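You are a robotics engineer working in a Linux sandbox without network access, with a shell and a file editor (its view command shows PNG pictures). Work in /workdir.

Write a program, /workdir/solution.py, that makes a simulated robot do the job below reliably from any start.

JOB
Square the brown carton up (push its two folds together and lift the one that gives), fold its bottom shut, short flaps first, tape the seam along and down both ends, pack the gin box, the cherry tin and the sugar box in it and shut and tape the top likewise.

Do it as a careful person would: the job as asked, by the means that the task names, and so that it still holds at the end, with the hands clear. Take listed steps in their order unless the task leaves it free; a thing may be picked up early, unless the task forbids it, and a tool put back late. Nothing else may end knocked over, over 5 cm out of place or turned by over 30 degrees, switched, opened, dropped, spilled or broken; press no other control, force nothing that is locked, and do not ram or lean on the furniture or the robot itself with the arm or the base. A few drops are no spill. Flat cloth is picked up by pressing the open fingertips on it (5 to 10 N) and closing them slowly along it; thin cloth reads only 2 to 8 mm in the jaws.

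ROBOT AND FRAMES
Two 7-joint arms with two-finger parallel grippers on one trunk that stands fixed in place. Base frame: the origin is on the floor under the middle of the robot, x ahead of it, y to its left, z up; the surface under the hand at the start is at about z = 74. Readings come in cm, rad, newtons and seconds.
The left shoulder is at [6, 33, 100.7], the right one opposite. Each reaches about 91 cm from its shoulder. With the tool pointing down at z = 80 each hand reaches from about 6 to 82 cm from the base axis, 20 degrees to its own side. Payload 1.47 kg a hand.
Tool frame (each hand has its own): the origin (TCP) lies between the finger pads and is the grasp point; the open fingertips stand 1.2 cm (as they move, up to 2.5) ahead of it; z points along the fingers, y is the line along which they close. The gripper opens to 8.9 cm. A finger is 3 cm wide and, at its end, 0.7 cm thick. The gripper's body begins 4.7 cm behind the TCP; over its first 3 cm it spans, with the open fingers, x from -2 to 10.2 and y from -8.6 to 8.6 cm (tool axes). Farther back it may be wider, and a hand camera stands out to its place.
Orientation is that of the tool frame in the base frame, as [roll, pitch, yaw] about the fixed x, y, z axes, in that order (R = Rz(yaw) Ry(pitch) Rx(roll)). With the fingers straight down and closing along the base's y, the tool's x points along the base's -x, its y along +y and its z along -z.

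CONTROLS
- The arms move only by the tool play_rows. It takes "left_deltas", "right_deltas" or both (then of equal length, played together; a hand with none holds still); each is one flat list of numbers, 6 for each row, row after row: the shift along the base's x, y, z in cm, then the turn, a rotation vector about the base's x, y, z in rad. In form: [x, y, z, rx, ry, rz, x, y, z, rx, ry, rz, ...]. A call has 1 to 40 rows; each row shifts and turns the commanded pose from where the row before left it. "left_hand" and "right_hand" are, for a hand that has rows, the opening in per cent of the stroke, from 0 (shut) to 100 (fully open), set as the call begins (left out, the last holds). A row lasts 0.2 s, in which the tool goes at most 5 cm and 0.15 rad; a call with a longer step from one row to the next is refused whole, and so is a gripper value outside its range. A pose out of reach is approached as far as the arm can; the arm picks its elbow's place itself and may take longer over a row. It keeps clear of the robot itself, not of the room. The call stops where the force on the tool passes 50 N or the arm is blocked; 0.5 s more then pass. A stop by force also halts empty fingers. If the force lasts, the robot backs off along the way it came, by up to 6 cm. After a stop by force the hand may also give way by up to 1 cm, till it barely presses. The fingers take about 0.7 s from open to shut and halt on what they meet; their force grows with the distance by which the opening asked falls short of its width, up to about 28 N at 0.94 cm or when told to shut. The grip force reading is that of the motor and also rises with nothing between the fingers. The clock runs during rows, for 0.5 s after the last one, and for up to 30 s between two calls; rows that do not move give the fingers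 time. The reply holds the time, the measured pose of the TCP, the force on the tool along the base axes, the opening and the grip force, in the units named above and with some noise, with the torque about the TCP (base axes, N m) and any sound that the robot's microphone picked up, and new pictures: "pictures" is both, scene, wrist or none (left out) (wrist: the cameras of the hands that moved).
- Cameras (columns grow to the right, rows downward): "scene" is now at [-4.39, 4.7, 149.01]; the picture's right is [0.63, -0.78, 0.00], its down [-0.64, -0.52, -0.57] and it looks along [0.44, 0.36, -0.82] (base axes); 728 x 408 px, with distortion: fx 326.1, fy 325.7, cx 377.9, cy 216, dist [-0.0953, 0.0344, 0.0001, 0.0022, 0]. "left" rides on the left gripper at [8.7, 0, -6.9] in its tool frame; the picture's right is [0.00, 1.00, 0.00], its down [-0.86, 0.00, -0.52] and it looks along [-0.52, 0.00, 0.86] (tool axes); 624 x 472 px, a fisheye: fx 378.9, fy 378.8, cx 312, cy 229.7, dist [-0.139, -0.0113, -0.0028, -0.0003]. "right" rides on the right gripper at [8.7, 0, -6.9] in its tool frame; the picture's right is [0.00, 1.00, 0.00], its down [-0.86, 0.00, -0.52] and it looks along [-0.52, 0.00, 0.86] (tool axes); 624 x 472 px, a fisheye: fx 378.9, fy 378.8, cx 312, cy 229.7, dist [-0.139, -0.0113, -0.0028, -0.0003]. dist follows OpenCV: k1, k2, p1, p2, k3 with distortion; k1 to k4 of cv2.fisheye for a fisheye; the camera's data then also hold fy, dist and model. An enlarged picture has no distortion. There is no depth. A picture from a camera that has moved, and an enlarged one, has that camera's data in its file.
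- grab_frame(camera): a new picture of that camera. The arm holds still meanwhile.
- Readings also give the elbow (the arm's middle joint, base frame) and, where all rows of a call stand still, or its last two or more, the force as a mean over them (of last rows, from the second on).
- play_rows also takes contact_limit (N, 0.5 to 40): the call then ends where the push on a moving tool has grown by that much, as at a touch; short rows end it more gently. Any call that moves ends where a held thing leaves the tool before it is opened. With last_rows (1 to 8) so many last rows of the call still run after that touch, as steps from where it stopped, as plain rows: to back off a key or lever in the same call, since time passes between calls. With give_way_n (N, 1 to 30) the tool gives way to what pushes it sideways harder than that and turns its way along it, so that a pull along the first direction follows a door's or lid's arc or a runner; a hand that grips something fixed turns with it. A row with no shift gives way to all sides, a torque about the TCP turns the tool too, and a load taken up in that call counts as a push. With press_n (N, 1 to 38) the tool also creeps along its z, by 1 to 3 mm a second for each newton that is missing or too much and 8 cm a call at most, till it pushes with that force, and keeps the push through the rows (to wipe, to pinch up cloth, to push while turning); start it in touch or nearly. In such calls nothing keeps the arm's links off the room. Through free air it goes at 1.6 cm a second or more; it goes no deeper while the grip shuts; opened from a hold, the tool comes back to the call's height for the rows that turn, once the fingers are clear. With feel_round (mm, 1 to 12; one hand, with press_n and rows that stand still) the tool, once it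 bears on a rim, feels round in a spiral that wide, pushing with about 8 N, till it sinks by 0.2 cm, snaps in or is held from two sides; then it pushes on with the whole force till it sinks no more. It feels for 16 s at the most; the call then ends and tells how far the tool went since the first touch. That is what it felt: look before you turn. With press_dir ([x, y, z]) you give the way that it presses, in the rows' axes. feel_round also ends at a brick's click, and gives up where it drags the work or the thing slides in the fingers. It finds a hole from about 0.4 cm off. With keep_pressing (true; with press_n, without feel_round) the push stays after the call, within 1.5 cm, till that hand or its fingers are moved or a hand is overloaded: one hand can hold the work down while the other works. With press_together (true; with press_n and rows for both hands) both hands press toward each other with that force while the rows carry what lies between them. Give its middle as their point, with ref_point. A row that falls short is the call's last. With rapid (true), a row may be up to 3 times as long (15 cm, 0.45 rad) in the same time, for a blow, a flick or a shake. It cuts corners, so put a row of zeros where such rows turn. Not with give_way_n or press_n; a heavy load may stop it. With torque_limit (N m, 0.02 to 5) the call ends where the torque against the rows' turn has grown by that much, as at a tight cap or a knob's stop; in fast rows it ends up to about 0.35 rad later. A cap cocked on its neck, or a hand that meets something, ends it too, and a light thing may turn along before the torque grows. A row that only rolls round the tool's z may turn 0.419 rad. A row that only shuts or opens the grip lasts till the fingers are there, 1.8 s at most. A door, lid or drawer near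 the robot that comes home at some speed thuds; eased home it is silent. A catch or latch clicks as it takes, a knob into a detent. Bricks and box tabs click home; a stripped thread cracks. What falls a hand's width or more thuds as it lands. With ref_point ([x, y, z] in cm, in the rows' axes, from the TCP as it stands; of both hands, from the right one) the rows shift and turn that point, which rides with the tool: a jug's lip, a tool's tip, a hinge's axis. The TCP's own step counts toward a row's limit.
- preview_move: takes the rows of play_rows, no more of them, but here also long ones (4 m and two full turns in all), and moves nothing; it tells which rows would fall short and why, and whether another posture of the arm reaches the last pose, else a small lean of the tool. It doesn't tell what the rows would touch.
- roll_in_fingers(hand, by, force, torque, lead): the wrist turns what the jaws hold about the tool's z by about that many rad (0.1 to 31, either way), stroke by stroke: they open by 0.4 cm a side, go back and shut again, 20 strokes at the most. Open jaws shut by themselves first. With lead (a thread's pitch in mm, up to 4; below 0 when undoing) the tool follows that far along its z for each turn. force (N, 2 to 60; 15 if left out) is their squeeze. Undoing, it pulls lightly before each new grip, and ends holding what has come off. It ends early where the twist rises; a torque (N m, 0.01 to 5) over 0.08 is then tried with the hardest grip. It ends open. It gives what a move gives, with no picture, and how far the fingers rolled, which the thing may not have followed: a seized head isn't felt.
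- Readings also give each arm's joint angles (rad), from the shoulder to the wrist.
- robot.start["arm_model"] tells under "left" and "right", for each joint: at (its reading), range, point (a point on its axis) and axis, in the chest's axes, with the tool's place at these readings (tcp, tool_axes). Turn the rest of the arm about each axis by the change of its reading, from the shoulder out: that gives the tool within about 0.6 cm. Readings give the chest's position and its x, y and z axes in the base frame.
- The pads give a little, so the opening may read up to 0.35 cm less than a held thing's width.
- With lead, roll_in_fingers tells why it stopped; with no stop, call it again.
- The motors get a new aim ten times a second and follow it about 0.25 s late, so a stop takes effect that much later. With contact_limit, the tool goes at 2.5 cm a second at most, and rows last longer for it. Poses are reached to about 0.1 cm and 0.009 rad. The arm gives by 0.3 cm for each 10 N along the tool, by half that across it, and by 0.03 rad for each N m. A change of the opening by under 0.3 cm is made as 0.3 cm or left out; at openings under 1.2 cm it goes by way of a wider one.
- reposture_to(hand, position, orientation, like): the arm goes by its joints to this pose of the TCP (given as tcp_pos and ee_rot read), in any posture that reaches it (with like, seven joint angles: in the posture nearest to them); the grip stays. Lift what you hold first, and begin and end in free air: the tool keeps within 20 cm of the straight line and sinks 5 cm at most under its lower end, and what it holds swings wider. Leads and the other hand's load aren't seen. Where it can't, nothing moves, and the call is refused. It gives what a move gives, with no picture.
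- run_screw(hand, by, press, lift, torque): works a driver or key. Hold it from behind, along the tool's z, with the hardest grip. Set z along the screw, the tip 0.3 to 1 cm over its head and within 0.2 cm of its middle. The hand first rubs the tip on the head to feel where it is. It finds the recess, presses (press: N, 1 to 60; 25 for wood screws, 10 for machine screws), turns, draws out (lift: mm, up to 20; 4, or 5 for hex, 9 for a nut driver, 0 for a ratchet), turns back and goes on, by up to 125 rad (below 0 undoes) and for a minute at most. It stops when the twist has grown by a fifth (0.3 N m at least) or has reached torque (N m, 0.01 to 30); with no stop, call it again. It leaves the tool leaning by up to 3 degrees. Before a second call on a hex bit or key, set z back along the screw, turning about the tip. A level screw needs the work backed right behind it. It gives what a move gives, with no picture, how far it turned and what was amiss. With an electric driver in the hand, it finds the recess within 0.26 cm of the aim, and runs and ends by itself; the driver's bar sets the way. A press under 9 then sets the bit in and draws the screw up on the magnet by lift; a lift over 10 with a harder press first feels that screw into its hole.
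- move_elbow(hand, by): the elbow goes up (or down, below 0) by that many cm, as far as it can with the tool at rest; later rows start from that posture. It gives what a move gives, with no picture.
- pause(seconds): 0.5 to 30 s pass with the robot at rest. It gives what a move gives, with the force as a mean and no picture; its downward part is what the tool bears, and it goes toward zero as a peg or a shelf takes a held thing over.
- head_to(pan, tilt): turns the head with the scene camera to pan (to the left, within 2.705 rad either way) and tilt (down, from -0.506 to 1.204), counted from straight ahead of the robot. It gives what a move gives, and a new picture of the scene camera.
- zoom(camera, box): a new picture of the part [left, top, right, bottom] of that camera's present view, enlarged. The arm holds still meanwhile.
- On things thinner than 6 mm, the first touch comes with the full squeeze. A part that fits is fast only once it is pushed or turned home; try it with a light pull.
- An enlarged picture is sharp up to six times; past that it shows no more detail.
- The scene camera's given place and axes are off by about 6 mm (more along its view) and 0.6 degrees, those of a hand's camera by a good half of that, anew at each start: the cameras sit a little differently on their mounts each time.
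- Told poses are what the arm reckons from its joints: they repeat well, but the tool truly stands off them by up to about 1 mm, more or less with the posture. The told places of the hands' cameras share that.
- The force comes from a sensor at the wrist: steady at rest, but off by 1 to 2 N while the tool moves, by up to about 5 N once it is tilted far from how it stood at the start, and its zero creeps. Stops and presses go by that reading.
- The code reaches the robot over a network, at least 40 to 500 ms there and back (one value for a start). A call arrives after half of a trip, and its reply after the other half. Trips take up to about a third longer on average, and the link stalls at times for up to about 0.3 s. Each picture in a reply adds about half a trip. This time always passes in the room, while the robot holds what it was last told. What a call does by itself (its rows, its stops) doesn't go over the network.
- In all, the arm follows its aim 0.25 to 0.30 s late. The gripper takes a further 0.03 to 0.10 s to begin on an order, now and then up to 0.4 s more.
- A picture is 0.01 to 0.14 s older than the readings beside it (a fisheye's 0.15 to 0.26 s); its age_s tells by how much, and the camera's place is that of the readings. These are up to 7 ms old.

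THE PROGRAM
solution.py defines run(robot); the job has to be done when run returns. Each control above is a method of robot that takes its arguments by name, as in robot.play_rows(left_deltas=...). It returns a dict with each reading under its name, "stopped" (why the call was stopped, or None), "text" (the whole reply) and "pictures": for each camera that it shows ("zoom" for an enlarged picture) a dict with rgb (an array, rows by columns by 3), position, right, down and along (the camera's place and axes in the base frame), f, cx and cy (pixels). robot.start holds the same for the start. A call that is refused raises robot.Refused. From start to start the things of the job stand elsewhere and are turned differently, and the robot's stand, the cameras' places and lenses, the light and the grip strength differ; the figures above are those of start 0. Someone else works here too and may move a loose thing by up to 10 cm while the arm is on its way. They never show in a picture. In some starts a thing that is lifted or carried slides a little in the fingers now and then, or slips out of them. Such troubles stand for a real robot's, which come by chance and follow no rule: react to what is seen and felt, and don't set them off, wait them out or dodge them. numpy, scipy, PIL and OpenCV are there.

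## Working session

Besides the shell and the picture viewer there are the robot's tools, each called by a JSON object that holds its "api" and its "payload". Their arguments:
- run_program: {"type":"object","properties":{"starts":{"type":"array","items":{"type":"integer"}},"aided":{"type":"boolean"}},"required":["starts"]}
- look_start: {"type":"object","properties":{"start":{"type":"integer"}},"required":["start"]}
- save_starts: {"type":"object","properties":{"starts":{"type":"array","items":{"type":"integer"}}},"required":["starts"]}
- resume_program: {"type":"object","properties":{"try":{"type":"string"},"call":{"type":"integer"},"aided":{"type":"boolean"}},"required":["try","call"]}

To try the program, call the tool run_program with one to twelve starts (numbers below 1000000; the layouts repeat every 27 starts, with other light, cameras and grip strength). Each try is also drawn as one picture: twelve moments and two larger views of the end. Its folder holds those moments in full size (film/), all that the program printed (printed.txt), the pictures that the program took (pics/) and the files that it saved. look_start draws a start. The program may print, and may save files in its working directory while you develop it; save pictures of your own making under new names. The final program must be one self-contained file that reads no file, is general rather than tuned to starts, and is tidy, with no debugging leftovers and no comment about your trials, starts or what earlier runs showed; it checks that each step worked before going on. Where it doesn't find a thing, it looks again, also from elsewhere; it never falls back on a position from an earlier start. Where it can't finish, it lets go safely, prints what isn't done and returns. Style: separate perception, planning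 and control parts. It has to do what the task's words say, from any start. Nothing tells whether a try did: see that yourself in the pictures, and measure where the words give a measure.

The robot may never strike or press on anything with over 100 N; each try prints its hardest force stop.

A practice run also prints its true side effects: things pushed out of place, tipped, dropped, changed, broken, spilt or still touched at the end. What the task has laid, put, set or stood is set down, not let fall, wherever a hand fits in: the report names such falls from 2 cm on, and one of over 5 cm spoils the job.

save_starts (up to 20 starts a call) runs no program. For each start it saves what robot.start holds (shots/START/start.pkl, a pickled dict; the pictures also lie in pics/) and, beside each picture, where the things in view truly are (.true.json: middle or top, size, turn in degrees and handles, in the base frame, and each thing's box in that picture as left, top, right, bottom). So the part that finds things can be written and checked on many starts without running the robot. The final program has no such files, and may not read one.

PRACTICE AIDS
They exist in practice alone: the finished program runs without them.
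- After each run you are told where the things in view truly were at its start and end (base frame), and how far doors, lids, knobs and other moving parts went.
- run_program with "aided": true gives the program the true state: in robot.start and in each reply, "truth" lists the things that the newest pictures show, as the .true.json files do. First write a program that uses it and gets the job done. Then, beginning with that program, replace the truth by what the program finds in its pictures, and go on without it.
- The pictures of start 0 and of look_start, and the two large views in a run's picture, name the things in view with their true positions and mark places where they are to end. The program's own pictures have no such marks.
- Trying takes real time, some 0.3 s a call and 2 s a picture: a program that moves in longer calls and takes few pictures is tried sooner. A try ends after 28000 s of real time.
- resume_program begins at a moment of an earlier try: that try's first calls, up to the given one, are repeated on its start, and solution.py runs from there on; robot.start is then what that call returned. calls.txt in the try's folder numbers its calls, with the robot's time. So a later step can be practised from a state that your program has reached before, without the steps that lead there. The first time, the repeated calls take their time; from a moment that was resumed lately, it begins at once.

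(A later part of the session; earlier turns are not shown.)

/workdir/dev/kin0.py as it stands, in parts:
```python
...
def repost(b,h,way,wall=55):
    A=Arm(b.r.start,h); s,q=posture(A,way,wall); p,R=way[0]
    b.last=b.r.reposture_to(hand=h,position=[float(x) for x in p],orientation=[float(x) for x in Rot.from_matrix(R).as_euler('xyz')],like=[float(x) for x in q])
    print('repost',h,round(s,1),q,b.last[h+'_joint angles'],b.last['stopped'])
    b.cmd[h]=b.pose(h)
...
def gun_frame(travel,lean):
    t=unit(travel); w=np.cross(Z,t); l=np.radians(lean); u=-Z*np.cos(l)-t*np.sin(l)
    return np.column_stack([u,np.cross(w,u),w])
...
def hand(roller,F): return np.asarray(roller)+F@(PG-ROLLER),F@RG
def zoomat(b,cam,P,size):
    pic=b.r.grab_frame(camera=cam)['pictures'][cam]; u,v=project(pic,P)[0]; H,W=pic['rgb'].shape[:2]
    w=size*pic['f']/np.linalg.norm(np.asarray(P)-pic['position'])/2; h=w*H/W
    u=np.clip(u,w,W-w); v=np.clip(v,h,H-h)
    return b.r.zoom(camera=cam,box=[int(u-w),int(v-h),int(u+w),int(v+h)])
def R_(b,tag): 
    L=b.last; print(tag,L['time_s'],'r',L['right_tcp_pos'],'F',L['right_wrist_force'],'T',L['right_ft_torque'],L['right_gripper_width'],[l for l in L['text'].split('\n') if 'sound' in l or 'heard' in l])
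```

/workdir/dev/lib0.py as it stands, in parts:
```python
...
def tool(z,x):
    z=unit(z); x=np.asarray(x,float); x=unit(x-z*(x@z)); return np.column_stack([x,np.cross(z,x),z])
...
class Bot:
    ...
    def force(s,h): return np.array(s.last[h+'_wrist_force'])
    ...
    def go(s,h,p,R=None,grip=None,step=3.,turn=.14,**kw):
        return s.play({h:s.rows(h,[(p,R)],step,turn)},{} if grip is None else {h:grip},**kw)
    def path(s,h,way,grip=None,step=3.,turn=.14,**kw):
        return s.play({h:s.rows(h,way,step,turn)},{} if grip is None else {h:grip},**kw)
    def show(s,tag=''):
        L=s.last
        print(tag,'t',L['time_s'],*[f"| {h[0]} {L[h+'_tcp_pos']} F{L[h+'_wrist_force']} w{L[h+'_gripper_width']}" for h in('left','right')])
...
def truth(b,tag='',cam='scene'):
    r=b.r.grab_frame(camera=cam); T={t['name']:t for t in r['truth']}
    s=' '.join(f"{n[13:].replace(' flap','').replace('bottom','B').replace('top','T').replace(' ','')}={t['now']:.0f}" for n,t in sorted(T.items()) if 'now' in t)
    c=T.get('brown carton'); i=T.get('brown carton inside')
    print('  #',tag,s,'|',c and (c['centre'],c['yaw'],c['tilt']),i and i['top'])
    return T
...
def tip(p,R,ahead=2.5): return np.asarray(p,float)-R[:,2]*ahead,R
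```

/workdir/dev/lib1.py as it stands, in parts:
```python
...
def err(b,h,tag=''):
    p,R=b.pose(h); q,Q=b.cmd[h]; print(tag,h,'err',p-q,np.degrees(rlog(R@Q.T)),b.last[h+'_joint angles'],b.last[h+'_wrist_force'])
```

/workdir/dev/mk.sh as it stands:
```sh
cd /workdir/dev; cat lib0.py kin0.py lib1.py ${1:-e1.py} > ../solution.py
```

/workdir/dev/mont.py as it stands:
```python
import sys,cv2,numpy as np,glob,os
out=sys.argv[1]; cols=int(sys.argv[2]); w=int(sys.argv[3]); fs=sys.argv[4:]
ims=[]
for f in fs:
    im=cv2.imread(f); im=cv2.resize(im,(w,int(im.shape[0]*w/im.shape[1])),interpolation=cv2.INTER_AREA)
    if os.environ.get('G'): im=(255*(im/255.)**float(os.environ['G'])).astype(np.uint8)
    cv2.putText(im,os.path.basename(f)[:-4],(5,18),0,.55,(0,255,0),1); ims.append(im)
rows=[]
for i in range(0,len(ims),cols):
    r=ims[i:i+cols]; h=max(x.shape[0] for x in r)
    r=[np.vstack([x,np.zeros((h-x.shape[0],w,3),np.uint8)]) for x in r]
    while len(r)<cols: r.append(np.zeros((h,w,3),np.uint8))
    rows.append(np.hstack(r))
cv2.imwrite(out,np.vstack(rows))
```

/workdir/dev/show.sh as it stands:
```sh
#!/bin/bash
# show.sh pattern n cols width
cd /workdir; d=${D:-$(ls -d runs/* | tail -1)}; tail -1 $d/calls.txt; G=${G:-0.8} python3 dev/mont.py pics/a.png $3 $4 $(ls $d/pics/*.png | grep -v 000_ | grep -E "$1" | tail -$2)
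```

View /workdir/pics/a.png

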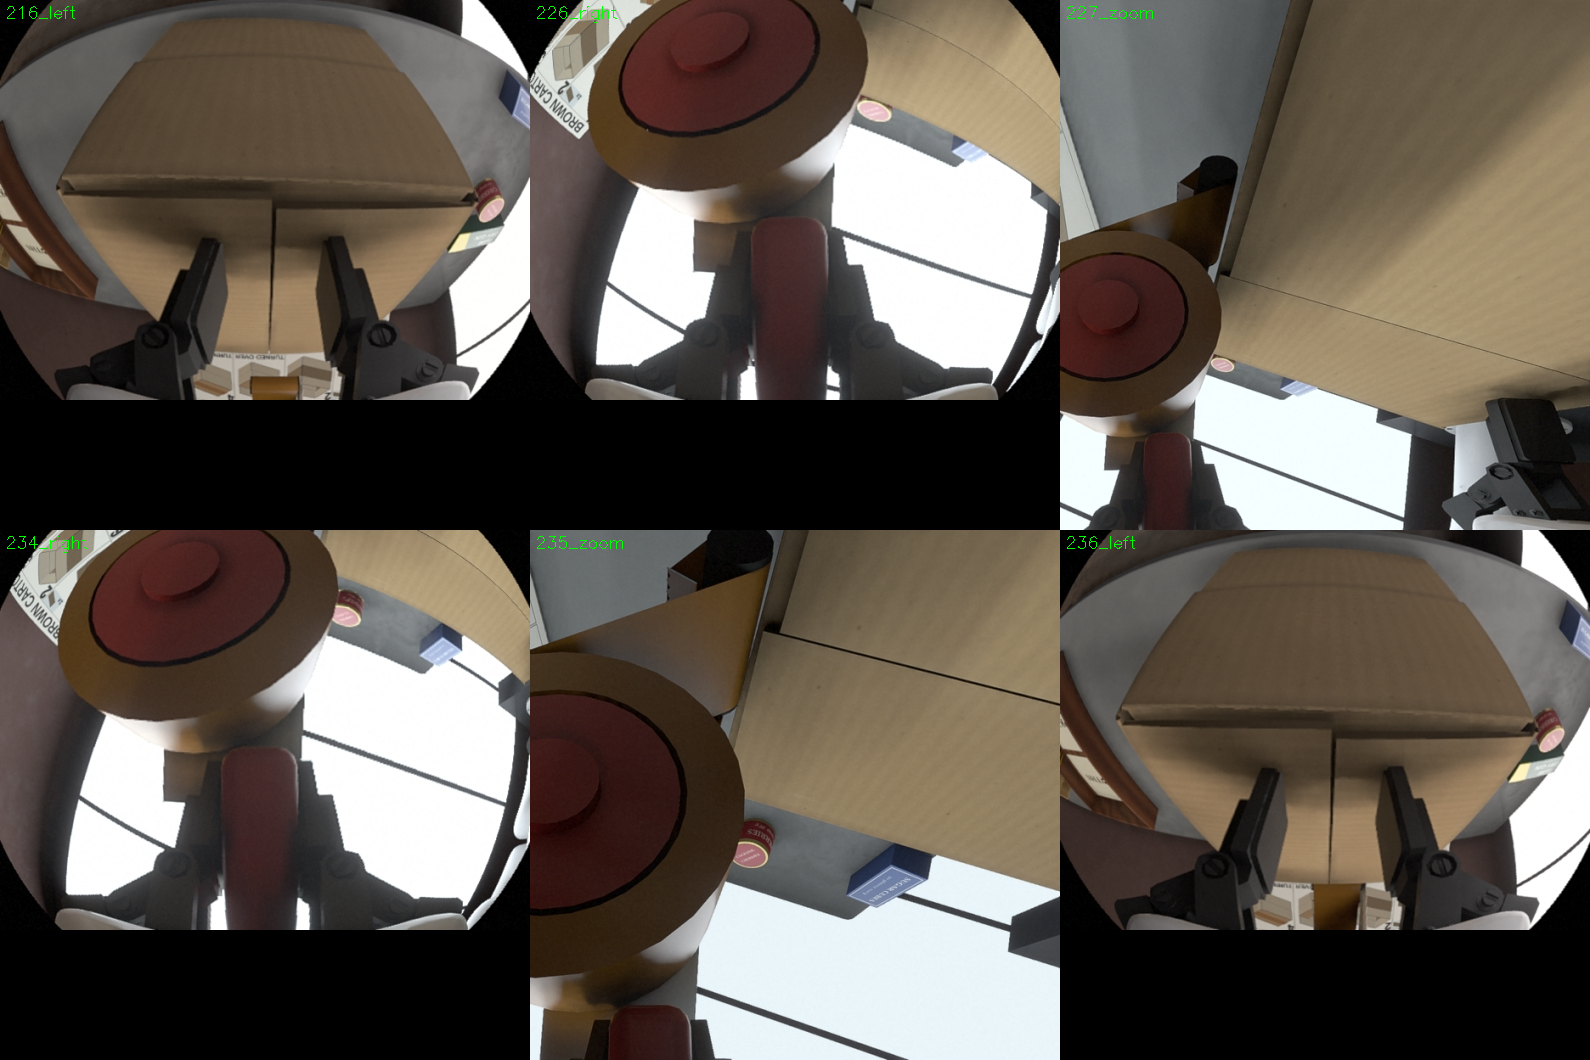

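```bash
cd /workdir; sed -n '171,176p' runs/024_start20/calls.txt | tr '\n' ';'; cd dev; cat > e1.py <<'E'
def run(robot):
    b=Bot(robot)
    C=np.array([51.95,4.95,87.1]); n=X
    b.cmd['left']=(b.cmd['left'][0],b.cmd['left'][1])
    F=gun_frame(-n,7); W=C+n*13.65
    b.go('right',*hand(W+n*1.0,F)); err(b,'right')
    for k in range(10):
        b.go('right',b.cmd['right'][0]-n*.35,step=.4); R_(b,f'in{k}')
        if b.force('right')[0]>4.5: break
    d=(b.cmd['right'][0]-hand(C,F)[0])@n; print(d); truth(b)
    def look(): robot.zoom(camera='right',box=[250,0,480,60])
    look()
    for z in(1,2,3,4,5):
        b.go('right',*hand(C+n*d+Z*z,F),step=.4); R_(b,f'up{z}')
    truth(b); look(); robot.grab_frame(camera='left')
    E=C+n*12.3+Z*5.3; r=d-12.3
    for a,l in((30,10),(60,15),(90,20)):
        b.go('right',*hand(E+r*(n*np.cos(np.radians(a))+Z*np.sin(np.radians(a))),gun_frame(-n,l)),step=.4,turn=.04); R_(b,f'arc{a}')
    look()
    for x in(1,2,4,6):
        b.go('right',*hand(E+Z*r-n*x,gun_frame(-n,20)),step=.4); R_(b,f'top{x}')
    look(); robot.grab_frame(camera='left'); truth(b)
E
./mk.sh
```

```text
171 213.1 s play_rows;172 216.7 s play_rows;173 217.0 s grab_frame;174 219.3 s play_rows;175 219.6 s grab_frame;176 220.7 s play_rows;
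```

{"api": "resume_program", "payload": {"try": "runs/024_start20", "call": 174, "aided": true}}

```text
start 20: the program ran to its end; ended at 250 s after 29 calls; force stops 0; side effects: kit carton back bottom is still touched; kit carton front bottom is still touched; kit taper is still touched; pressed on wall light b with the arm or base; picture: runs/025_start20/film.png
truly, at the start (base frame, cm): brown carton middle [56.8, 16.0, 74.2], turned -90.0 degrees; gin box middle [68.8, 40.5, 75.7], turned -85.0 degrees; brown carton inside top [52.3, 16.0, 82.3], turned -90.0 degrees; cherry tin middle [59.5, 36.7, 76.0], turned -126.0 degrees; sugar box middle [41.7, 36.4, 75.7], turned 83.0 degrees; brown carton back wall middle [56.8, 0.0, 75.1], turned to 178.0 degrees (shut 90.0, open 0.0); brown carton back bottom flap middle [47.7, 0.0, 75.1], turned to 0.0 degrees (shut 90.0, open 0.0); brown carton back top flap middle [65.9, 0.0, 75.1], turned to 0.0 degrees (shut 90.0, open 0.0); red tape gun middle [61.7, -21.8, 76.9], turned -2.0 degrees; brown carton front bottom flap middle [47.7, 16.0, 74.2], turned to 0.0 degrees (shut 90.0, open 0.0); brown carton left wall middle [56.8, 20.0, 74.8], turned to 2.0 degrees (shut 90.0, open 0.0); brown carton left bottom flap middle [48.1, 20.0, 74.8], turned to 0.0 degrees (shut 90.0, open 0.0); brown carton front top flap middle [65.9, 16.0, 74.2], turned to 0.0 degrees (shut 90.0, open 0.0); brown carton left top flap middle [65.5, 20.0, 74.8], turned to 0.0 degrees (shut 90.0, open 0.0)
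truly, at the end (base frame, cm): brown carton middle [51.6, -3.4, 87.1], turned 0.0 degrees; gin box middle [68.8, 40.5, 75.7], turned -85.0 degrees; brown carton inside top [51.6, 4.8, 91.6], turned 0.0 degrees; cherry tin middle [60.1, 37.4, 76.0], turned -124.0 degrees; sugar box middle [41.7, 36.4, 75.7], turned 83.0 degrees; brown carton left bottom flap middle [43.6, 4.7, 91.0], turned to 101.3 degrees (shut 90.0, open 0.0); red tape gun middle [58.9, 5.5, 108.4], turned -1.0 degrees; brown carton left wall middle [39.7, 4.8, 87.1], turned to 88.4 degrees (shut 90.0, open 0.0); brown carton front bottom flap middle [51.6, 0.7, 92.2], turned to 89.9 degrees (shut 90.0, open 0.0); brown carton back bottom flap middle [52.1, 8.9, 92.2], turned to 90.5 degrees (shut 90.0, open 0.0); brown carton back wall middle [52.1, 13.0, 87.1], turned to 91.6 degrees (shut 90.0, open 0.0); brown carton left top flap middle [39.7, 4.9, 78.4], turned to 0.0 degrees (shut 90.0, open 0.0); brown carton right bottom flap middle [60.0, 4.8, 91.4], turned to 95.8 degrees (shut 90.0, open 0.0); brown carton front top flap middle [51.6, -3.3, 78.0], turned to 1.2 degrees (shut 90.0, open 0.0); brown carton right wall middle [64.0, 4.7, 87.1], turned to 88.4 degrees (shut 90.0, open 0.0)
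truly, parts that move: brown carton back wall turns from 90 (shut) to 0 (open) degrees: 178 at the start, 91.6 to 178 on the way, 91.6 at the end; brown carton back bottom flap turns from 90 (shut) to 0 (open) degrees: 0 at the start, 0 to 90.5 on the way, 90.5 at the end; brown carton back top flap turns from 90 (shut) to 0 (open) degrees: 0 at the start, 0 to 0 on the way, 0 at the end; brown carton front bottom flap turns from 90 (shut) to 0 (open) degrees: 0 at the start, 0 to 89.9 on the way, 89.9 at the end; brown carton left wall turns from 90 (shut) to 0 (open) degrees: 2 at the start, 2 to 88.4 on the way, 88.4 at the end; brown carton left bottom flap turns from 90 (shut) to 0 (open) degrees: 0 at the start, 0 to 101.3 on the way, 101.3 at the end; brown carton front top flap turns from 90 (shut) to 0 (open) degrees: 0 at the start, 0 to 1.2 on the way, 1.2 at the end; brown carton left top flap turns from 90 (shut) to 0 (open) degrees: 0 at the start, 0 to 0 on the way, 0 at the end
 right err [-0.06  0.02  0.12] [-0.16 -0.13  0.15] [0.052, 0.641, 0.522, 1.213, 0.44, 0.955, 1.751] [-0.1, -0.7, -2.7]
in0 221.5 r [67.21, 5.39, 106.13] F [0.4, -0.9, -3.3] T [0.02, 0.19, 0.04] 2.21 []
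in1 222.6 r [66.84, 5.46, 106.2] F [0.2, -0.7, -3.4] T [0.01, 0.17, 0.02] 2.21 []
in2 223.7 r [66.51, 5.41, 106.11] F [0.8, -0.7, -3.4] T [0.0, 0.1, 0.02] 2.21 []
in3 224.7 r [66.29, 5.39, 106.22] F [2.9, -1.4, -3.8] T [-0.02, -0.31, -0.01] 2.21 []
in4 225.7 r [66.02, 5.35, 106.23] F [3.5, -0.9, -3.1] T [0.0, -0.49, -0.03] 2.21 []
in5 226.7 r [65.82, 5.28, 106.31] F [4.4, -0.9, -2.8] T [-0.03, -0.67, -0.06] 2.21 []
in6 227.7 r [65.53, 5.22, 106.29] F [6.0, -0.6, -3.0] T [0.04, -0.95, -0.07] 2.24 []
12.200000000000053
  #  backB=90 backwall=92 frontB=89 frontT=1 leftB=101 leftT=0 leftwall=88 rightB=96 rightT=0 rightwall=88 | ([51.6, -3.3, 87.1], 0.0, 90) [51.7, 4.8, 91.6]
up1 229.9 r [65.53, 5.23, 107.22] F [5.7, -1.0, -4.2] T [-0.03, -0.93, -0.07] 2.24 ['heard: rip']
up2 231.3 r [65.48, 5.18, 108.25] F [5.8, -0.8, -4.0] T [-0.01, -0.92, -0.07] 2.24 ['heard: rip']
up3 232.7 r [65.47, 5.25, 109.2] F [6.0, -0.9, -4.0] T [0.0, -0.91, -0.05] 2.24 []
up4 234.2 r [65.51, 5.28, 110.2] F [5.7, -1.1, -3.8] T [-0.06, -0.92, -0.08] 2.24 ['heard: rip']
up5 235.6 r [65.45, 5.22, 111.18] F [5.6, -1.0, -3.9] T [0.0, -0.92, -0.07] 2.24 []
  #  backB=90 backwall=92 frontB=89 frontT=1 leftB=101 leftT=0 leftwall=88 rightB=96 rightT=0 rightwall=88 | ([51.6, -3.3, 87.2], 0.0, 90) [51.6, 4.9, 91.7]
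arc30 238.1 r [64.48, 5.21, 111.51] F [5.7, -1.0, -3.0] T [-0.02, -0.8, -0.02] 2.24 []
arc60 240.1 r [62.85, 5.24, 111.52] F [4.4, -1.3, -1.4] T [0.06, -0.65, -0.04] 2.24 []
arc90 241.9 r [61.17, 5.32, 111.35] F [4.7, -0.9, -1.6] T [0.06, -0.6, 0.0] 2.24 []
top1 243.6 r [60.39, 5.21, 111.68] F [6.4, -0.9, 1.6] T [0.12, -1.04, 0.03] 2.24 ['heard: rip']
top2 245.0 r [59.42, 5.19, 111.55] F [8.1, -0.3, -0.1] T [0.23, -1.29, 0.02] 2.44 []
top4 246.8 r [57.08, 5.48, 112.2] F [1.9, -0.8, 8.8] T [0.11, -0.68, 0.06] 2.47 []
top6 248.6 r [55.06, 5.47, 112.21] F [2.1, -1.0, 9.1] T [0.07, -0.67, 0.07] 2.47 ['heard: rip']
  #  backB=90 backwall=92 frontB=90 frontT=1 leftB=101 leftT=0 leftwall=88 rightB=96 rightT=0 rightwall=88 | ([51.6, -3.4, 87.1], 0.0, 90) [51.6, 4.8, 91.6]
```

```bash
cd /workdir; head -8 runs/025_start20/printed.txt | cut -c1-220;  dev/show.sh 'zoom|right|left' 6 3 530
```

```text
 right err [-0.06  0.02  0.12] [-0.16 -0.13  0.15] [0.052, 0.641, 0.522, 1.213, 0.44, 0.955, 1.751] [-0.1, -0.7, -2.7]
in0 221.5 r [67.21, 5.39, 106.13] F [0.4, -0.9, -3.3] T [0.02, 0.19, 0.04] 2.21 []
in1 222.6 r [66.84, 5.46, 106.2] F [0.2, -0.7, -3.4] T [0.01, 0.17, 0.02] 2.21 []
in2 223.7 r [66.51, 5.41, 106.11] F [0.8, -0.7, -3.4] T [0.0, 0.1, 0.02] 2.21 []
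in3 224.7 r [66.29, 5.39, 106.22] F [2.9, -1.4, -3.8] T [-0.02, -0.31, -0.01] 2.21 []
in4 225.7 r [66.02, 5.35, 106.23] F [3.5, -0.9, -3.1] T [0.0, -0.49, -0.03] 2.21 []
in5 226.7 r [65.82, 5.28, 106.31] F [4.4, -0.9, -2.8] T [-0.03, -0.67, -0.06] 2.21 []
in6 227.7 r [65.53, 5.22, 106.29] F [6.0, -0.6, -3.0] T [0.04, -0.95, -0.07] 2.24 []
203 249.7 s grab_frame
```

View /workdir/pics/a.png

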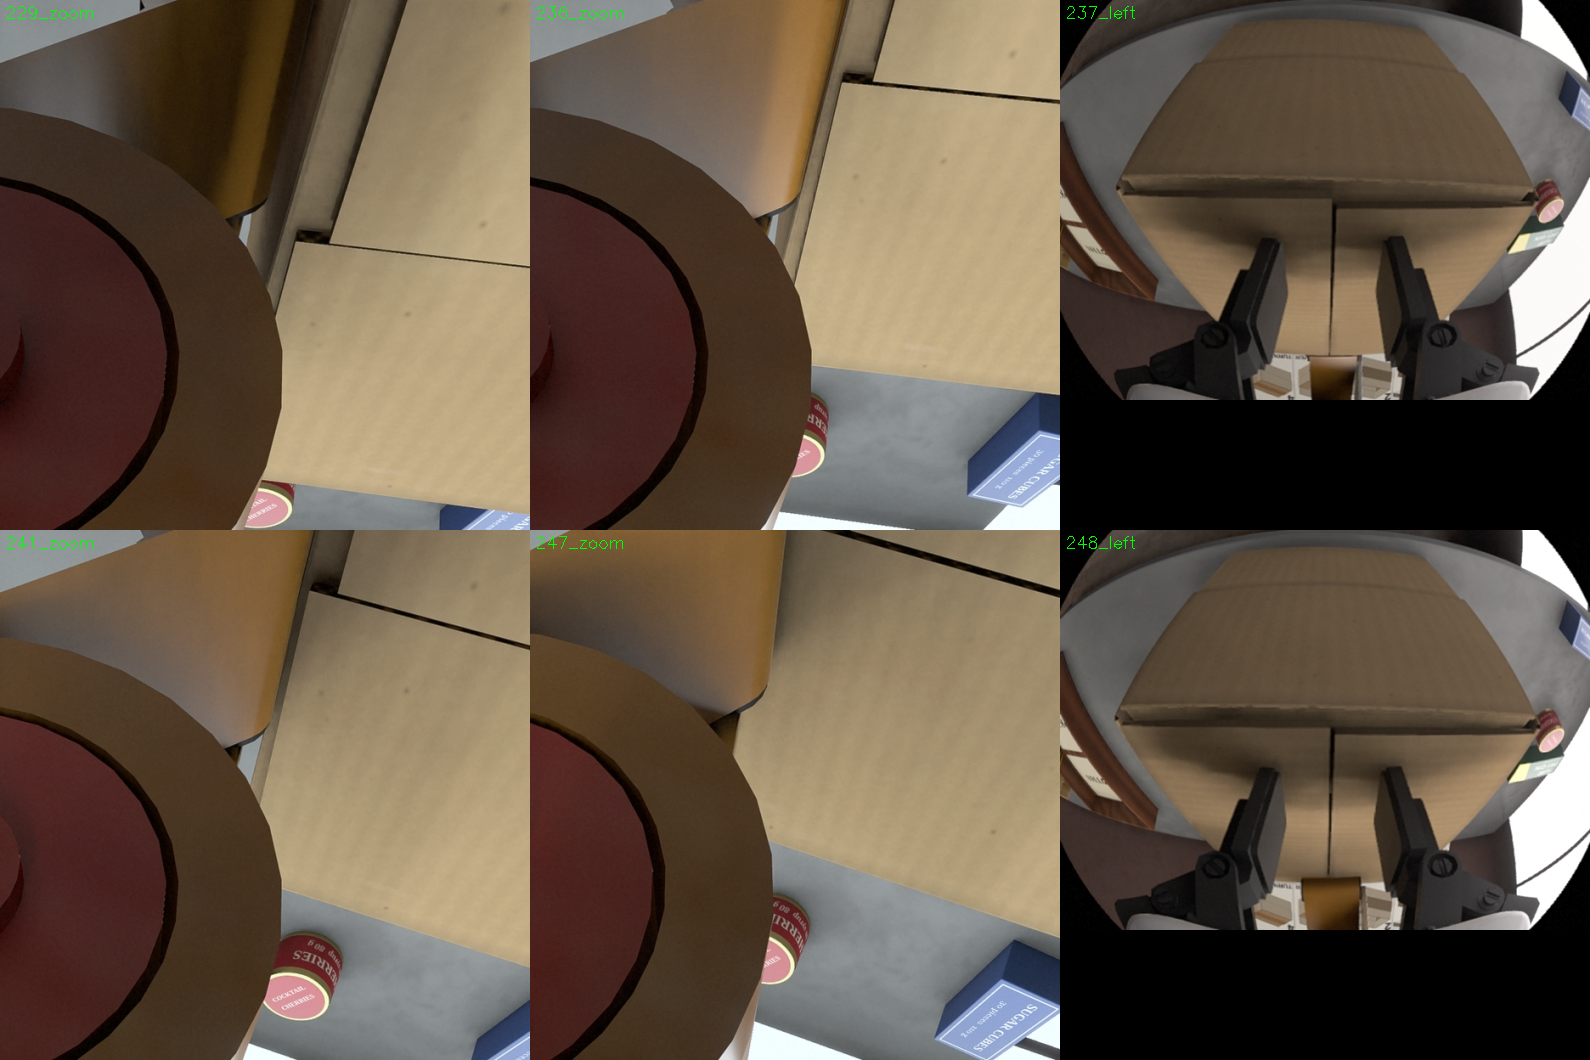

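```bash
cd /workdir
cd dev; cat >> lib1.py <<'E'
def preview(b,h,way):
    rows=b.rows(h,way,12,.4); r=b.r.preview_move(**{h+'_deltas':[round(float(x),5) for x in np.ravel(rows[:40])]}); return len(rows),r['text']
def gcmd(roller,F,force):
    u=F[:,0]; f=np.asarray(force,float); fu=u*(f@u)
    return hand(np.asarray(roller)-fu*.03-(f-fu)*.22,F)
E
cat > e1.py <<'E'
def run(robot):
    b=Bot(robot)
    C=np.array([51.95,4.95,87.1]); n=X
    F=gun_frame(-n,7); W=C+n*13.35
    b.go('right',*hand(W+n*1.0,F)); b.go('right',*gcmd(W,F,n*3),step=.4); R_(b,'wall')
    b.go('right',*gcmd(W+Z*5.3,F,n*3),step=.5); R_(b,'up')
    E=C+n*12.1+Z*5.3
    for a,l,f in((30,8,3),(60,10,5),(90,12,9)):
        d=n*np.cos(np.radians(a))+Z*np.sin(np.radians(a))
        b.go('right',*gcmd(E+1.25*d,gun_frame(-n,l),d*f),step=.4,turn=.04); R_(b,f'arc{a}')
    F=gun_frame(-n,12)
    b.go('right',*gcmd(E+Z*1.25-n*5,F,Z*12),step=.5); R_(b,'top')
    b.go('left',b.cmd['left'][0]+Z*4,step=.5); R_(b,'leftoff'); truth(b)
    RL=tool(-Z-Y*.5,Y); q=C+Y*6+Z*5.3
    b.path('left',[(b.cmd['left'][0]+Y*12+Z*2,None),tip(q+Z*5+Y*3,RL)],grip=60); err(b,'left')
    b.go('left',*tip(q+Z*1.5,RL,2.3)); 
    for k in range(8):
        b.go('left',b.cmd['left'][0]-Z*.3)
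        if b.force('left')[2]>6: break
    b.show(); robot.grab_frame(camera='left')
    for x in(12,18,23):
        b.go('right',*gcmd(E+Z*1.25-n*x,F,Z*10),step=1); R_(b,'top')
    truth(b); robot.grab_frame(camera='left'); zoomat(b,'scene',C+Z*5,40)
    for l in(20,30,40,50,60):
        print(l,preview(b,'right',[hand(C-n*15+Z*7,gun_frame(-n,l)),hand(C-n*14,gun_frame(-n,l))]))
E
./mk.sh
```

```text
(no output)
```

{"api": "resume_program", "payload": {"try": "runs/024_start20", "call": 174, "aided": true}}

```text
start 20: the program ran to its end; ended at 259 s after 32 calls; force stops 0; side effects: kit taper is still touched; pressed on wall light b with the arm or base; picture: runs/026_start20/film.png
truly, at the start (base frame, cm): brown carton middle [56.8, 16.0, 74.2], turned -90.0 degrees; gin box middle [68.8, 40.5, 75.7], turned -85.0 degrees; brown carton inside top [52.3, 16.0, 82.3], turned -90.0 degrees; cherry tin middle [59.5, 36.7, 76.0], turned -126.0 degrees; sugar box middle [41.7, 36.4, 75.7], turned 83.0 degrees; brown carton back wall middle [56.8, 0.0, 75.1], turned to 178.0 degrees (shut 90.0, open 0.0); brown carton back bottom flap middle [47.7, 0.0, 75.1], turned to 0.0 degrees (shut 90.0, open 0.0); brown carton back top flap middle [65.9, 0.0, 75.1], turned to 0.0 degrees (shut 90.0, open 0.0); red tape gun middle [61.7, -21.8, 76.9], turned -2.0 degrees; brown carton front bottom flap middle [47.7, 16.0, 74.2], turned to 0.0 degrees (shut 90.0, open 0.0); brown carton left wall middle [56.8, 20.0, 74.8], turned to 2.0 degrees (shut 90.0, open 0.0); brown carton left bottom flap middle [48.1, 20.0, 74.8], turned to 0.0 degrees (shut 90.0, open 0.0); brown carton front top flap middle [65.9, 16.0, 74.2], turned to 0.0 degrees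 (shut 90.0, open 0.0); brown carton left top flap middle [65.5, 20.0, 74.8], turned to 0.0 degrees (shut 90.0, open 0.0)
truly, at the end (base frame, cm): brown carton middle [51.6, -3.4, 87.1], turned 0.0 degrees; gin box middle [68.8, 40.5, 75.7], turned -85.0 degrees; brown carton inside top [51.7, 4.8, 91.6], turned 0.0 degrees; cherry tin middle [60.1, 37.4, 76.0], turned -124.0 degrees; sugar box middle [41.7, 36.4, 75.7], turned 83.0 degrees; red tape gun middle [42.2, 5.8, 108.4], turned 1.0 degrees; brown carton back bottom flap middle [52.3, 8.9, 92.2], turned to 90.4 degrees (shut 90.0, open 0.0); brown carton back wall middle [52.4, 13.0, 87.1], turned to 92.4 degrees (shut 90.0, open 0.0); brown carton left bottom flap middle [43.8, 4.7, 91.0], turned to 101.3 degrees (shut 90.0, open 0.0); brown carton left wall middle [39.8, 4.9, 87.1], turned to 87.6 degrees (shut 90.0, open 0.0); brown carton front bottom flap middle [51.6, 0.7, 92.2], turned to 90.5 degrees (shut 90.0, open 0.0); brown carton right bottom flap middle [60.1, 4.9, 91.4], turned to 95.8 degrees (shut 90.0, open 0.0); brown carton back top flap middle [52.4, 13.0, 78.0], turned to 0.4 degrees (shut 90.0, open 0.0); brown carton left top flap middle [39.8, 4.9, 78.4], turned to 0.0 degrees (shut 90.0, open 0.0); brown carton right wall middle [64.2, 4.8, 87.1], turned to 87.6 degrees (shut 90.0, open 0.0); brown carton front top flap middle [51.6, -3.3, 78.0], turned to 1.0 degrees (shut 90.0, open 0.0)
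truly, parts that move: brown carton back wall turns from 90 (shut) to 0 (open) degrees: 178 at the start, 92.4 to 178 on the way, 92.4 at the end; brown carton back bottom flap turns from 90 (shut) to 0 (open) degrees: 0 at the start, 0 to 90.4 on the way, 90.4 at the end; brown carton back top flap turns from 90 (shut) to 0 (open) degrees: 0 at the start, 0 to 0.4 on the way, 0.4 at the end; brown carton front bottom flap turns from 90 (shut) to 0 (open) degrees: 0 at the start, 0 to 90.6 on the way, 90.5 at the end; brown carton left wall turns from 90 (shut) to 0 (open) degrees: 2 at the start, 2 to 87.6 on the way, 87.6 at the end; brown carton left bottom flap turns from 90 (shut) to 0 (open) degrees: 0 at the start, 0 to 101.3 on the way, 101.3 at the end; brown carton front top flap turns from 90 (shut) to 0 (open) degrees: 0 at the start, 0 to 1.2 on the way, 1 at the end; brown carton left top flap turns from 90 (shut) to 0 (open) degrees: 0 at the start, 0 to 0 on the way, 0 at the end
wall 222.3 r [65.88, 5.28, 106.23] F [4.1, -0.5, -3.6] T [0.02, -0.6, -0.05] 2.21 []
up 225.3 r [65.87, 5.27, 111.54] F [3.7, -1.1, -3.1] T [0.01, -0.55, -0.05] 2.21 ['heard: rip, rip']
arc30 226.6 r [65.4, 5.33, 112.15] F [3.2, -1.0, -1.0] T [0.0, -0.35, 0.0] 2.21 []
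arc60 228.2 r [64.16, 5.36, 112.55] F [3.7, -0.7, -1.2] T [0.04, -0.45, 0.03] 2.21 ['heard: rip']
arc90 229.6 r [63.14, 5.41, 112.86] F [2.8, -1.0, 1.8] T [0.06, -0.42, -0.01] 2.21 []
top 232.6 r [57.89, 5.45, 112.98] F [1.1, -1.0, 5.9] T [-0.03, -0.13, 0.02] 2.21 ['heard: rip']
leftoff 235.0 r [57.87, 5.47, 112.98] F [1.3, -0.8, 6.1] T [-0.05, -0.1, 0.04] 2.21 []
  #  backB=90 backwall=92 frontB=91 frontT=1 leftB=101 leftT=0 leftwall=88 rightB=96 rightT=0 rightwall=88 | ([51.6, -3.4, 87.1], 0.0, 90) [51.7, 4.8, 91.6]
STOP stopped in row 11 (left hand): the arm was blocked (forearm on something outside); the commande
 left err [0. 0. 0.] [0. 0. 0.] [0.948, -0.412, -0.524, 2.424, -0.271, 0.764, -3.033] [-1.0, 0.0, 0.5]
STOP stopped in row 2 (left hand): the arm was blocked (forearm on something outside); the commanded
 t 249.9 | l [46.46, 15.17, 96.71] F[-0.9, 0.1, 0.1] w5.36 | r [57.33, 5.8, 112.99] F[0.2, -1.0, 3.4] w2.21
top 252.5 r [50.47, 5.82, 112.99] F [1.0, -1.0, 1.6] T [0.06, 0.07, 0.05] 2.21 ['heard: rip, rip']
top 254.5 r [44.5, 5.81, 112.96] F [0.9, -0.7, 2.8] T [0.08, 0.07, 0.04] 2.21 ['heard: rip']
top 256.3 r [39.43, 5.88, 112.96] F [0.9, -0.6, 3.1] T [-0.03, 0.08, 0.06] 2.21 ['heard: rip']
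  #  backB=90 backT=0 backwall=92 frontB=90 frontT=1 leftB=101 leftT=0 leftwall=88 rightT=0 | ([51.6, -3.4, 87.1], 0.0, 90) None
20 (2, 'every row is in reach')
30 (2, 'every row is in reach')
40 (3, 'every row is in reach')
50 (3, 'every row is in reach')
60 (4, 'every row is in reach')
```

```bash
cd /workdir; head -8 runs/026_start20/printed.txt | cut -c1-220;  dev/show.sh 'zoom|left' 3 3 600
```

```text
wall 222.3 r [65.88, 5.28, 106.23] F [4.1, -0.5, -3.6] T [0.02, -0.6, -0.05] 2.21 []
up 225.3 r [65.87, 5.27, 111.54] F [3.7, -1.1, -3.1] T [0.01, -0.55, -0.05] 2.21 ['heard: rip, rip']
arc30 226.6 r [65.4, 5.33, 112.15] F [3.2, -1.0, -1.0] T [0.0, -0.35, 0.0] 2.21 []
arc60 228.2 r [64.16, 5.36, 112.55] F [3.7, -0.7, -1.2] T [0.04, -0.45, 0.03] 2.21 ['heard: rip']
arc90 229.6 r [63.14, 5.41, 112.86] F [2.8, -1.0, 1.8] T [0.06, -0.42, -0.01] 2.21 []
top 232.6 r [57.89, 5.45, 112.98] F [1.1, -1.0, 5.9] T [-0.03, -0.13, 0.02] 2.21 ['heard: rip']
leftoff 235.0 r [57.87, 5.47, 112.98] F [1.3, -0.8, 6.1] T [-0.05, -0.1, 0.04] 2.21 []
  #  backB=90 backwall=92 frontB=91 frontT=1 leftB=101 leftT=0 leftwall=88 rightB=96 rightT=0 rightwall=88 | ([51.6, -3.4, 87.1], 0.0, 90) [51.7, 4.8, 91.6]
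206 258.9 s preview_move
```

View /workdir/pics/a.png

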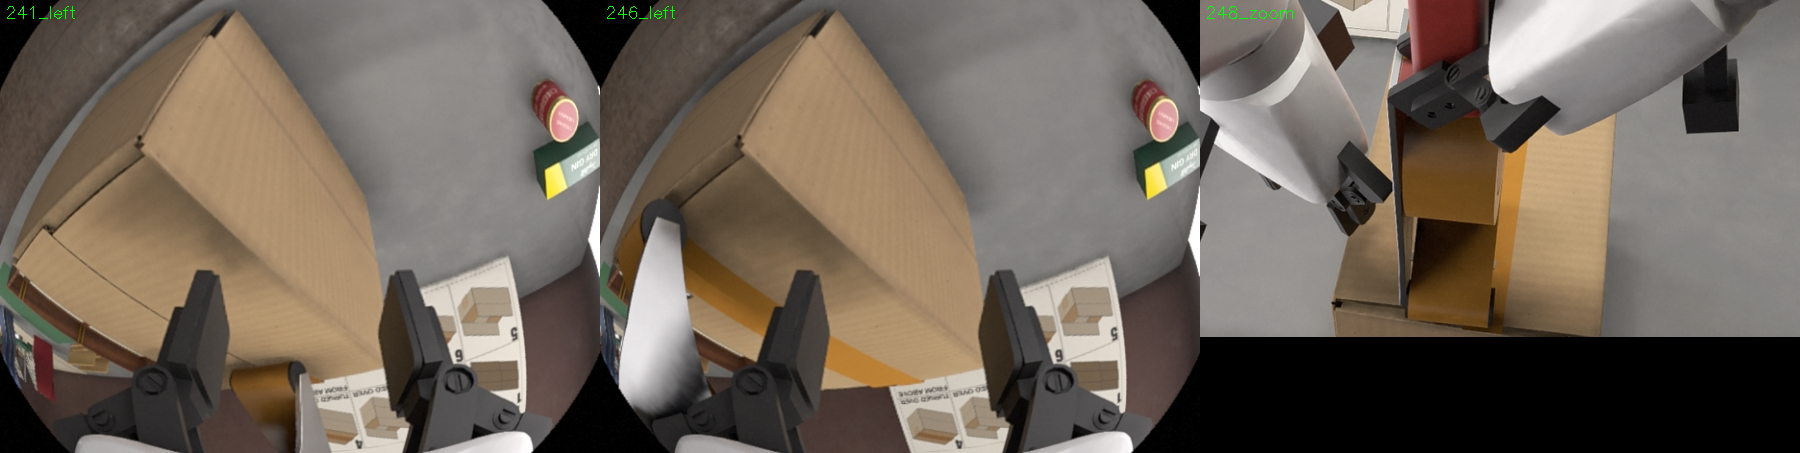

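```bash
cd /workdir/dev; cat > e1.py <<'E'
def run(robot):
    b=Bot(robot)
    C=np.array([51.95,4.95,87.1]); n=X
    RL=tool(-Z-Y*.35,[-1,1,0]); q=C+Y*6.3+Z*5.3+X*0
    repost(b,'left',[tip(q+Z*5+Y,RL),tip(q,RL)],52)
    b.go('left',*tip(q+Z*1.2,RL),grip=0)
    for k in range(8):
        b.go('left',b.cmd['left'][0]-Z*.3)
        if b.force('left')[2]>8: break
    b.show()
    E=C-n*12.4+Z*5.3
    b.go('right',*gcmd(E+Z*1.25+n,gun_frame(-n,12),Z*6),step=1)
    b.go('right',*gcmd(E+Z*1.25+n*.5,gun_frame(-n,55),Z*3),turn=.07); R_(b,'lean'); err(b,'right'); robot.grab_frame(camera='left')
    F=gun_frame(-n,55)
    for a in(0,30,60,90):
        d=-n*np.sin(np.radians(a))+Z*np.cos(np.radians(a))
        b.go('right',*gcmd(E+1.25*d,F,d*3.5),step=.4); R_(b,f'arc{a}')
    for z in(2,4,5.5):
        b.go('right',*gcmd(E-n*1.25-Z*z,F,-n*3.5),step=.5); R_(b,f'down{z}')
    robot.grab_frame(camera='left')
    for l in(45,40,35,30,25,20):
        b.go('right',*gcmd(E-n*1.25-Z*5.5,gun_frame(-n,l),-n*3),turn=.05); R_(b,f'cut{l}')
        if l in(35,20): robot.grab_frame(camera='left')
    b.go('right',b.cmd['right'][0]-n*3,step=.5); R_(b,'away'); robot.grab_frame(camera='left')
    b.go('right',b.cmd['right'][0]-Y*10,step=.5); R_(b,'away'); robot.grab_frame(camera='left'); truth(b)
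    zoomat(b,'scene',C+Z*5-n*6,40)
E
./mk.sh; sed -n '194,206p' ../runs/026_start20/calls.txt | tr '\n' ';'
```

```text
194 250.2 s grab_frame;195 252.5 s play_rows;196 254.5 s play_rows;197 256.3 s play_rows;198 256.6 s grab_frame;199 256.9 s grab_frame;200 257.2 s grab_frame;201 257.6 s zoom;202 258.0 s preview_move;203 258.2 s preview_move;204 258.4 s preview_move;205 258.7 s preview_move;206 258.9 s preview_move;
```

{"api": "resume_program", "payload": {"try": "runs/026_start20", "call": 199, "aided": true}}

```text
start 20: the program ran to its end; ended at 302 s after 33 calls; force stops 0; side effects: kit carton back bottom is still touched; kit taper is still touched; pressed on wall light b with the arm or base; picture: runs/027_start20/film.png
truly, at the start (base frame, cm): brown carton middle [56.8, 16.0, 74.2], turned -90.0 degrees; gin box middle [68.8, 40.5, 75.7], turned -85.0 degrees; brown carton inside top [52.3, 16.0, 82.3], turned -90.0 degrees; cherry tin middle [59.5, 36.7, 76.0], turned -126.0 degrees; sugar box middle [41.7, 36.4, 75.7], turned 83.0 degrees; brown carton back wall middle [56.8, 0.0, 75.1], turned to 178.0 degrees (shut 90.0, open 0.0); brown carton back bottom flap middle [47.7, 0.0, 75.1], turned to 0.0 degrees (shut 90.0, open 0.0); brown carton back top flap middle [65.9, 0.0, 75.1], turned to 0.0 degrees (shut 90.0, open 0.0); red tape gun middle [61.7, -21.8, 76.9], turned -2.0 degrees; brown carton front bottom flap middle [47.7, 16.0, 74.2], turned to 0.0 degrees (shut 90.0, open 0.0); brown carton left wall middle [56.8, 20.0, 74.8], turned to 2.0 degrees (shut 90.0, open 0.0); brown carton left bottom flap middle [48.1, 20.0, 74.8], turned to 0.0 degrees (shut 90.0, open 0.0); brown carton front top flap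 middle [65.9, 16.0, 74.2], turned to 0.0 degrees (shut 90.0, open 0.0); brown carton left top flap middle [65.5, 20.0, 74.8], turned to 0.0 degrees (shut 90.0, open 0.0)
truly, at the end (base frame, cm): brown carton middle [53.3, -3.1, 87.1], turned 4.0 degrees; gin box middle [68.8, 40.5, 75.7], turned -85.0 degrees; brown carton inside top [52.7, 5.0, 91.6], turned 4.0 degrees; cherry tin middle [60.1, 37.4, 76.0], turned -124.0 degrees; sugar box middle [41.7, 36.4, 75.7], turned 83.0 degrees; brown carton back bottom flap middle [53.0, 9.2, 92.2], turned to 90.2 degrees (shut 90.0, open 0.0); red tape gun middle [35.7, -5.8, 102.3], turned -50.0 degrees; brown carton back wall middle [52.7, 13.2, 87.1], turned to 92.4 degrees (shut 90.0, open 0.0); brown carton left bottom flap middle [44.9, 4.3, 91.0], turned to 101.2 degrees (shut 90.0, open 0.0); brown carton right bottom flap middle [61.1, 5.8, 91.4], turned to 95.8 degrees (shut 90.0, open 0.0); brown carton front bottom flap middle [53.0, 0.9, 92.2], turned to 90.4 degrees (shut 90.0, open 0.0); brown carton left wall middle [40.9, 4.1, 87.1], turned to 87.6 degrees (shut 90.0, open 0.0); brown carton back top flap middle [52.7, 13.3, 78.0], turned to -1.5 degrees (shut 90.0, open 0.0); brown carton left top flap middle [40.9, 4.1, 78.4], turned to 0.0 degrees (shut 90.0, open 0.0); brown carton front top flap middle [53.3, -3.1, 78.0], turned to 0.8 degrees (shut 90.0, open 0.0)
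truly, parts that move: brown carton back wall turns from 90 (shut) to 0 (open) degrees: 178 at the start, 92.4 to 178 on the way, 92.4 at the end; brown carton back bottom flap turns from 90 (shut) to 0 (open) degrees: 0 at the start, 0 to 90.4 on the way, 90.2 at the end; brown carton back top flap turns from 90 (shut) to 0 (open) degrees: 0 at the start, -1.5 to 0.4 on the way, -1.5 at the end; brown carton front bottom flap turns from 90 (shut) to 0 (open) degrees: 0 at the start, 0 to 90.6 on the way, 90.4 at the end; brown carton left wall turns from 90 (shut) to 0 (open) degrees: 2 at the start, 2 to 87.6 on the way, 87.6 at the end; brown carton left bottom flap turns from 90 (shut) to 0 (open) degrees: 0 at the start, 0 to 101.3 on the way, 101.2 at the end; brown carton front top flap turns from 90 (shut) to 0 (open) degrees: 0 at the start, 0 to 1.4 on the way, 0.8 at the end; brown carton left top flap turns from 90 (shut) to 0 (open) degrees: 0 at the start, 0 to 0 on the way, 0 at the end
repost left 19.5 [ 0.34  0.01 -0.06  1.99  0.37  1.08  2.5 ] [0.461, 0.012, -0.185, 1.988, 0.377, 1.077, 2.489] None
 t 270.6 | l [51.98, 12.04, 95.0] F[-4.4, 1.3, 9.9] w0.0 | r [39.5, 5.93, 112.77] F[0.0, -1.0, -3.7] w2.21
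lean 274.6 r [26.41, 5.43, 106.37] F [0.4, -1.2, -3.3] T [0.12, 0.41, 0.14] 2.21 []
 right err [ 0.11 -0.02 -0.25] [-0.09  0.5   0.17] [0.318, -0.887, 0.99, 2.66, 1.939, 0.143, 0.81] [0.4, -1.2, -3.3]
arc0 276.2 r [25.79, 5.43, 106.39] F [0.8, -1.6, -3.8] T [0.18, 0.4, 0.19] 2.21 []
arc30 277.4 r [25.34, 5.48, 106.52] F [0.5, -1.3, -3.6] T [0.15, 0.4, 0.14] 2.21 []
arc60 278.5 r [25.16, 5.42, 106.41] F [0.8, -1.5, -4.1] T [0.2, 0.4, 0.17] 2.21 []
arc90 279.6 r [25.25, 5.47, 106.05] F [0.6, -1.2, -3.9] T [0.18, 0.38, 0.14] 2.21 []
down2 281.2 r [25.21, 5.38, 104.04] F [0.6, -1.2, -3.9] T [0.16, 0.41, 0.14] 2.21 []
down4 282.9 r [25.17, 5.42, 102.06] F [0.6, -1.3, -4.0] T [0.17, 0.39, 0.14] 2.21 []
down5.5 284.3 r [25.23, 5.37, 100.6] F [0.8, -1.3, -4.1] T [0.18, 0.39, 0.17] 2.21 []
cut45 286.3 r [27.79, 5.49, 102.7] F [0.4, -1.4, -3.7] T [0.15, 0.42, 0.13] 2.21 []
cut40 287.5 r [29.18, 5.43, 103.51] F [-0.7, -1.4, -4.3] T [0.18, 0.6, 0.07] 2.21 ['heard: snap']
cut35 288.7 r [30.72, 5.43, 104.33] F [-2.2, -0.7, -4.1] T [0.2, 0.73, 0.01] 2.21 []
cut30 290.3 r [32.24, 5.42, 105.02] F [-4.7, -1.8, -1.8] T [0.03, 0.84, -0.1] 2.21 []
cut25 291.6 r [33.82, 5.43, 105.6] F [-5.3, -2.2, 0.1] T [-0.12, 0.79, -0.18] 2.24 []
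cut20 292.8 r [35.4, 5.46, 106.11] F [-6.6, -1.8, 2.6] T [-0.15, 0.85, -0.22] 2.24 []
away 295.3 r [32.54, 5.46, 105.83] F [0.4, -1.0, -3.9] T [0.18, 0.25, 0.07] 2.21 []
away 300.5 r [32.59, -4.57, 105.8] F [0.3, -1.1, -3.6] T [0.17, 0.25, 0.05] 2.21 []
  #  backB=90 backT=-2 backwall=92 frontB=90 frontT=1 leftB=101 leftT=0 leftwall=88 rightT=0 | None [52.7, 5.0, 91.6]
```

```bash
cd /workdir; head -8 runs/027_start20/printed.txt | cut -c1-220;  dev/show.sh 'zoom|left' 7 4 450
```

```text
repost left 19.5 [ 0.34  0.01 -0.06  1.99  0.37  1.08  2.5 ] [0.461, 0.012, -0.185, 1.988, 0.377, 1.077, 2.489] None
 t 270.6 | l [51.98, 12.04, 95.0] F[-4.4, 1.3, 9.9] w0.0 | r [39.5, 5.93, 112.77] F[0.0, -1.0, -3.7] w2.21
lean 274.6 r [26.41, 5.43, 106.37] F [0.4, -1.2, -3.3] T [0.12, 0.41, 0.14] 2.21 []
 right err [ 0.11 -0.02 -0.25] [-0.09  0.5   0.17] [0.318, -0.887, 0.99, 2.66, 1.939, 0.143, 0.81] [0.4, -1.2, -3.3]
arc0 276.2 r [25.79, 5.43, 106.39] F [0.8, -1.6, -3.8] T [0.18, 0.4, 0.19] 2.21 []
arc30 277.4 r [25.34, 5.48, 106.52] F [0.5, -1.3, -3.6] T [0.15, 0.4, 0.14] 2.21 []
arc60 278.5 r [25.16, 5.42, 106.41] F [0.8, -1.5, -4.1] T [0.2, 0.4, 0.17] 2.21 []
arc90 279.6 r [25.25, 5.47, 106.05] F [0.6, -1.2, -3.9] T [0.18, 0.38, 0.14] 2.21 []
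232 301.9 s zoom
```

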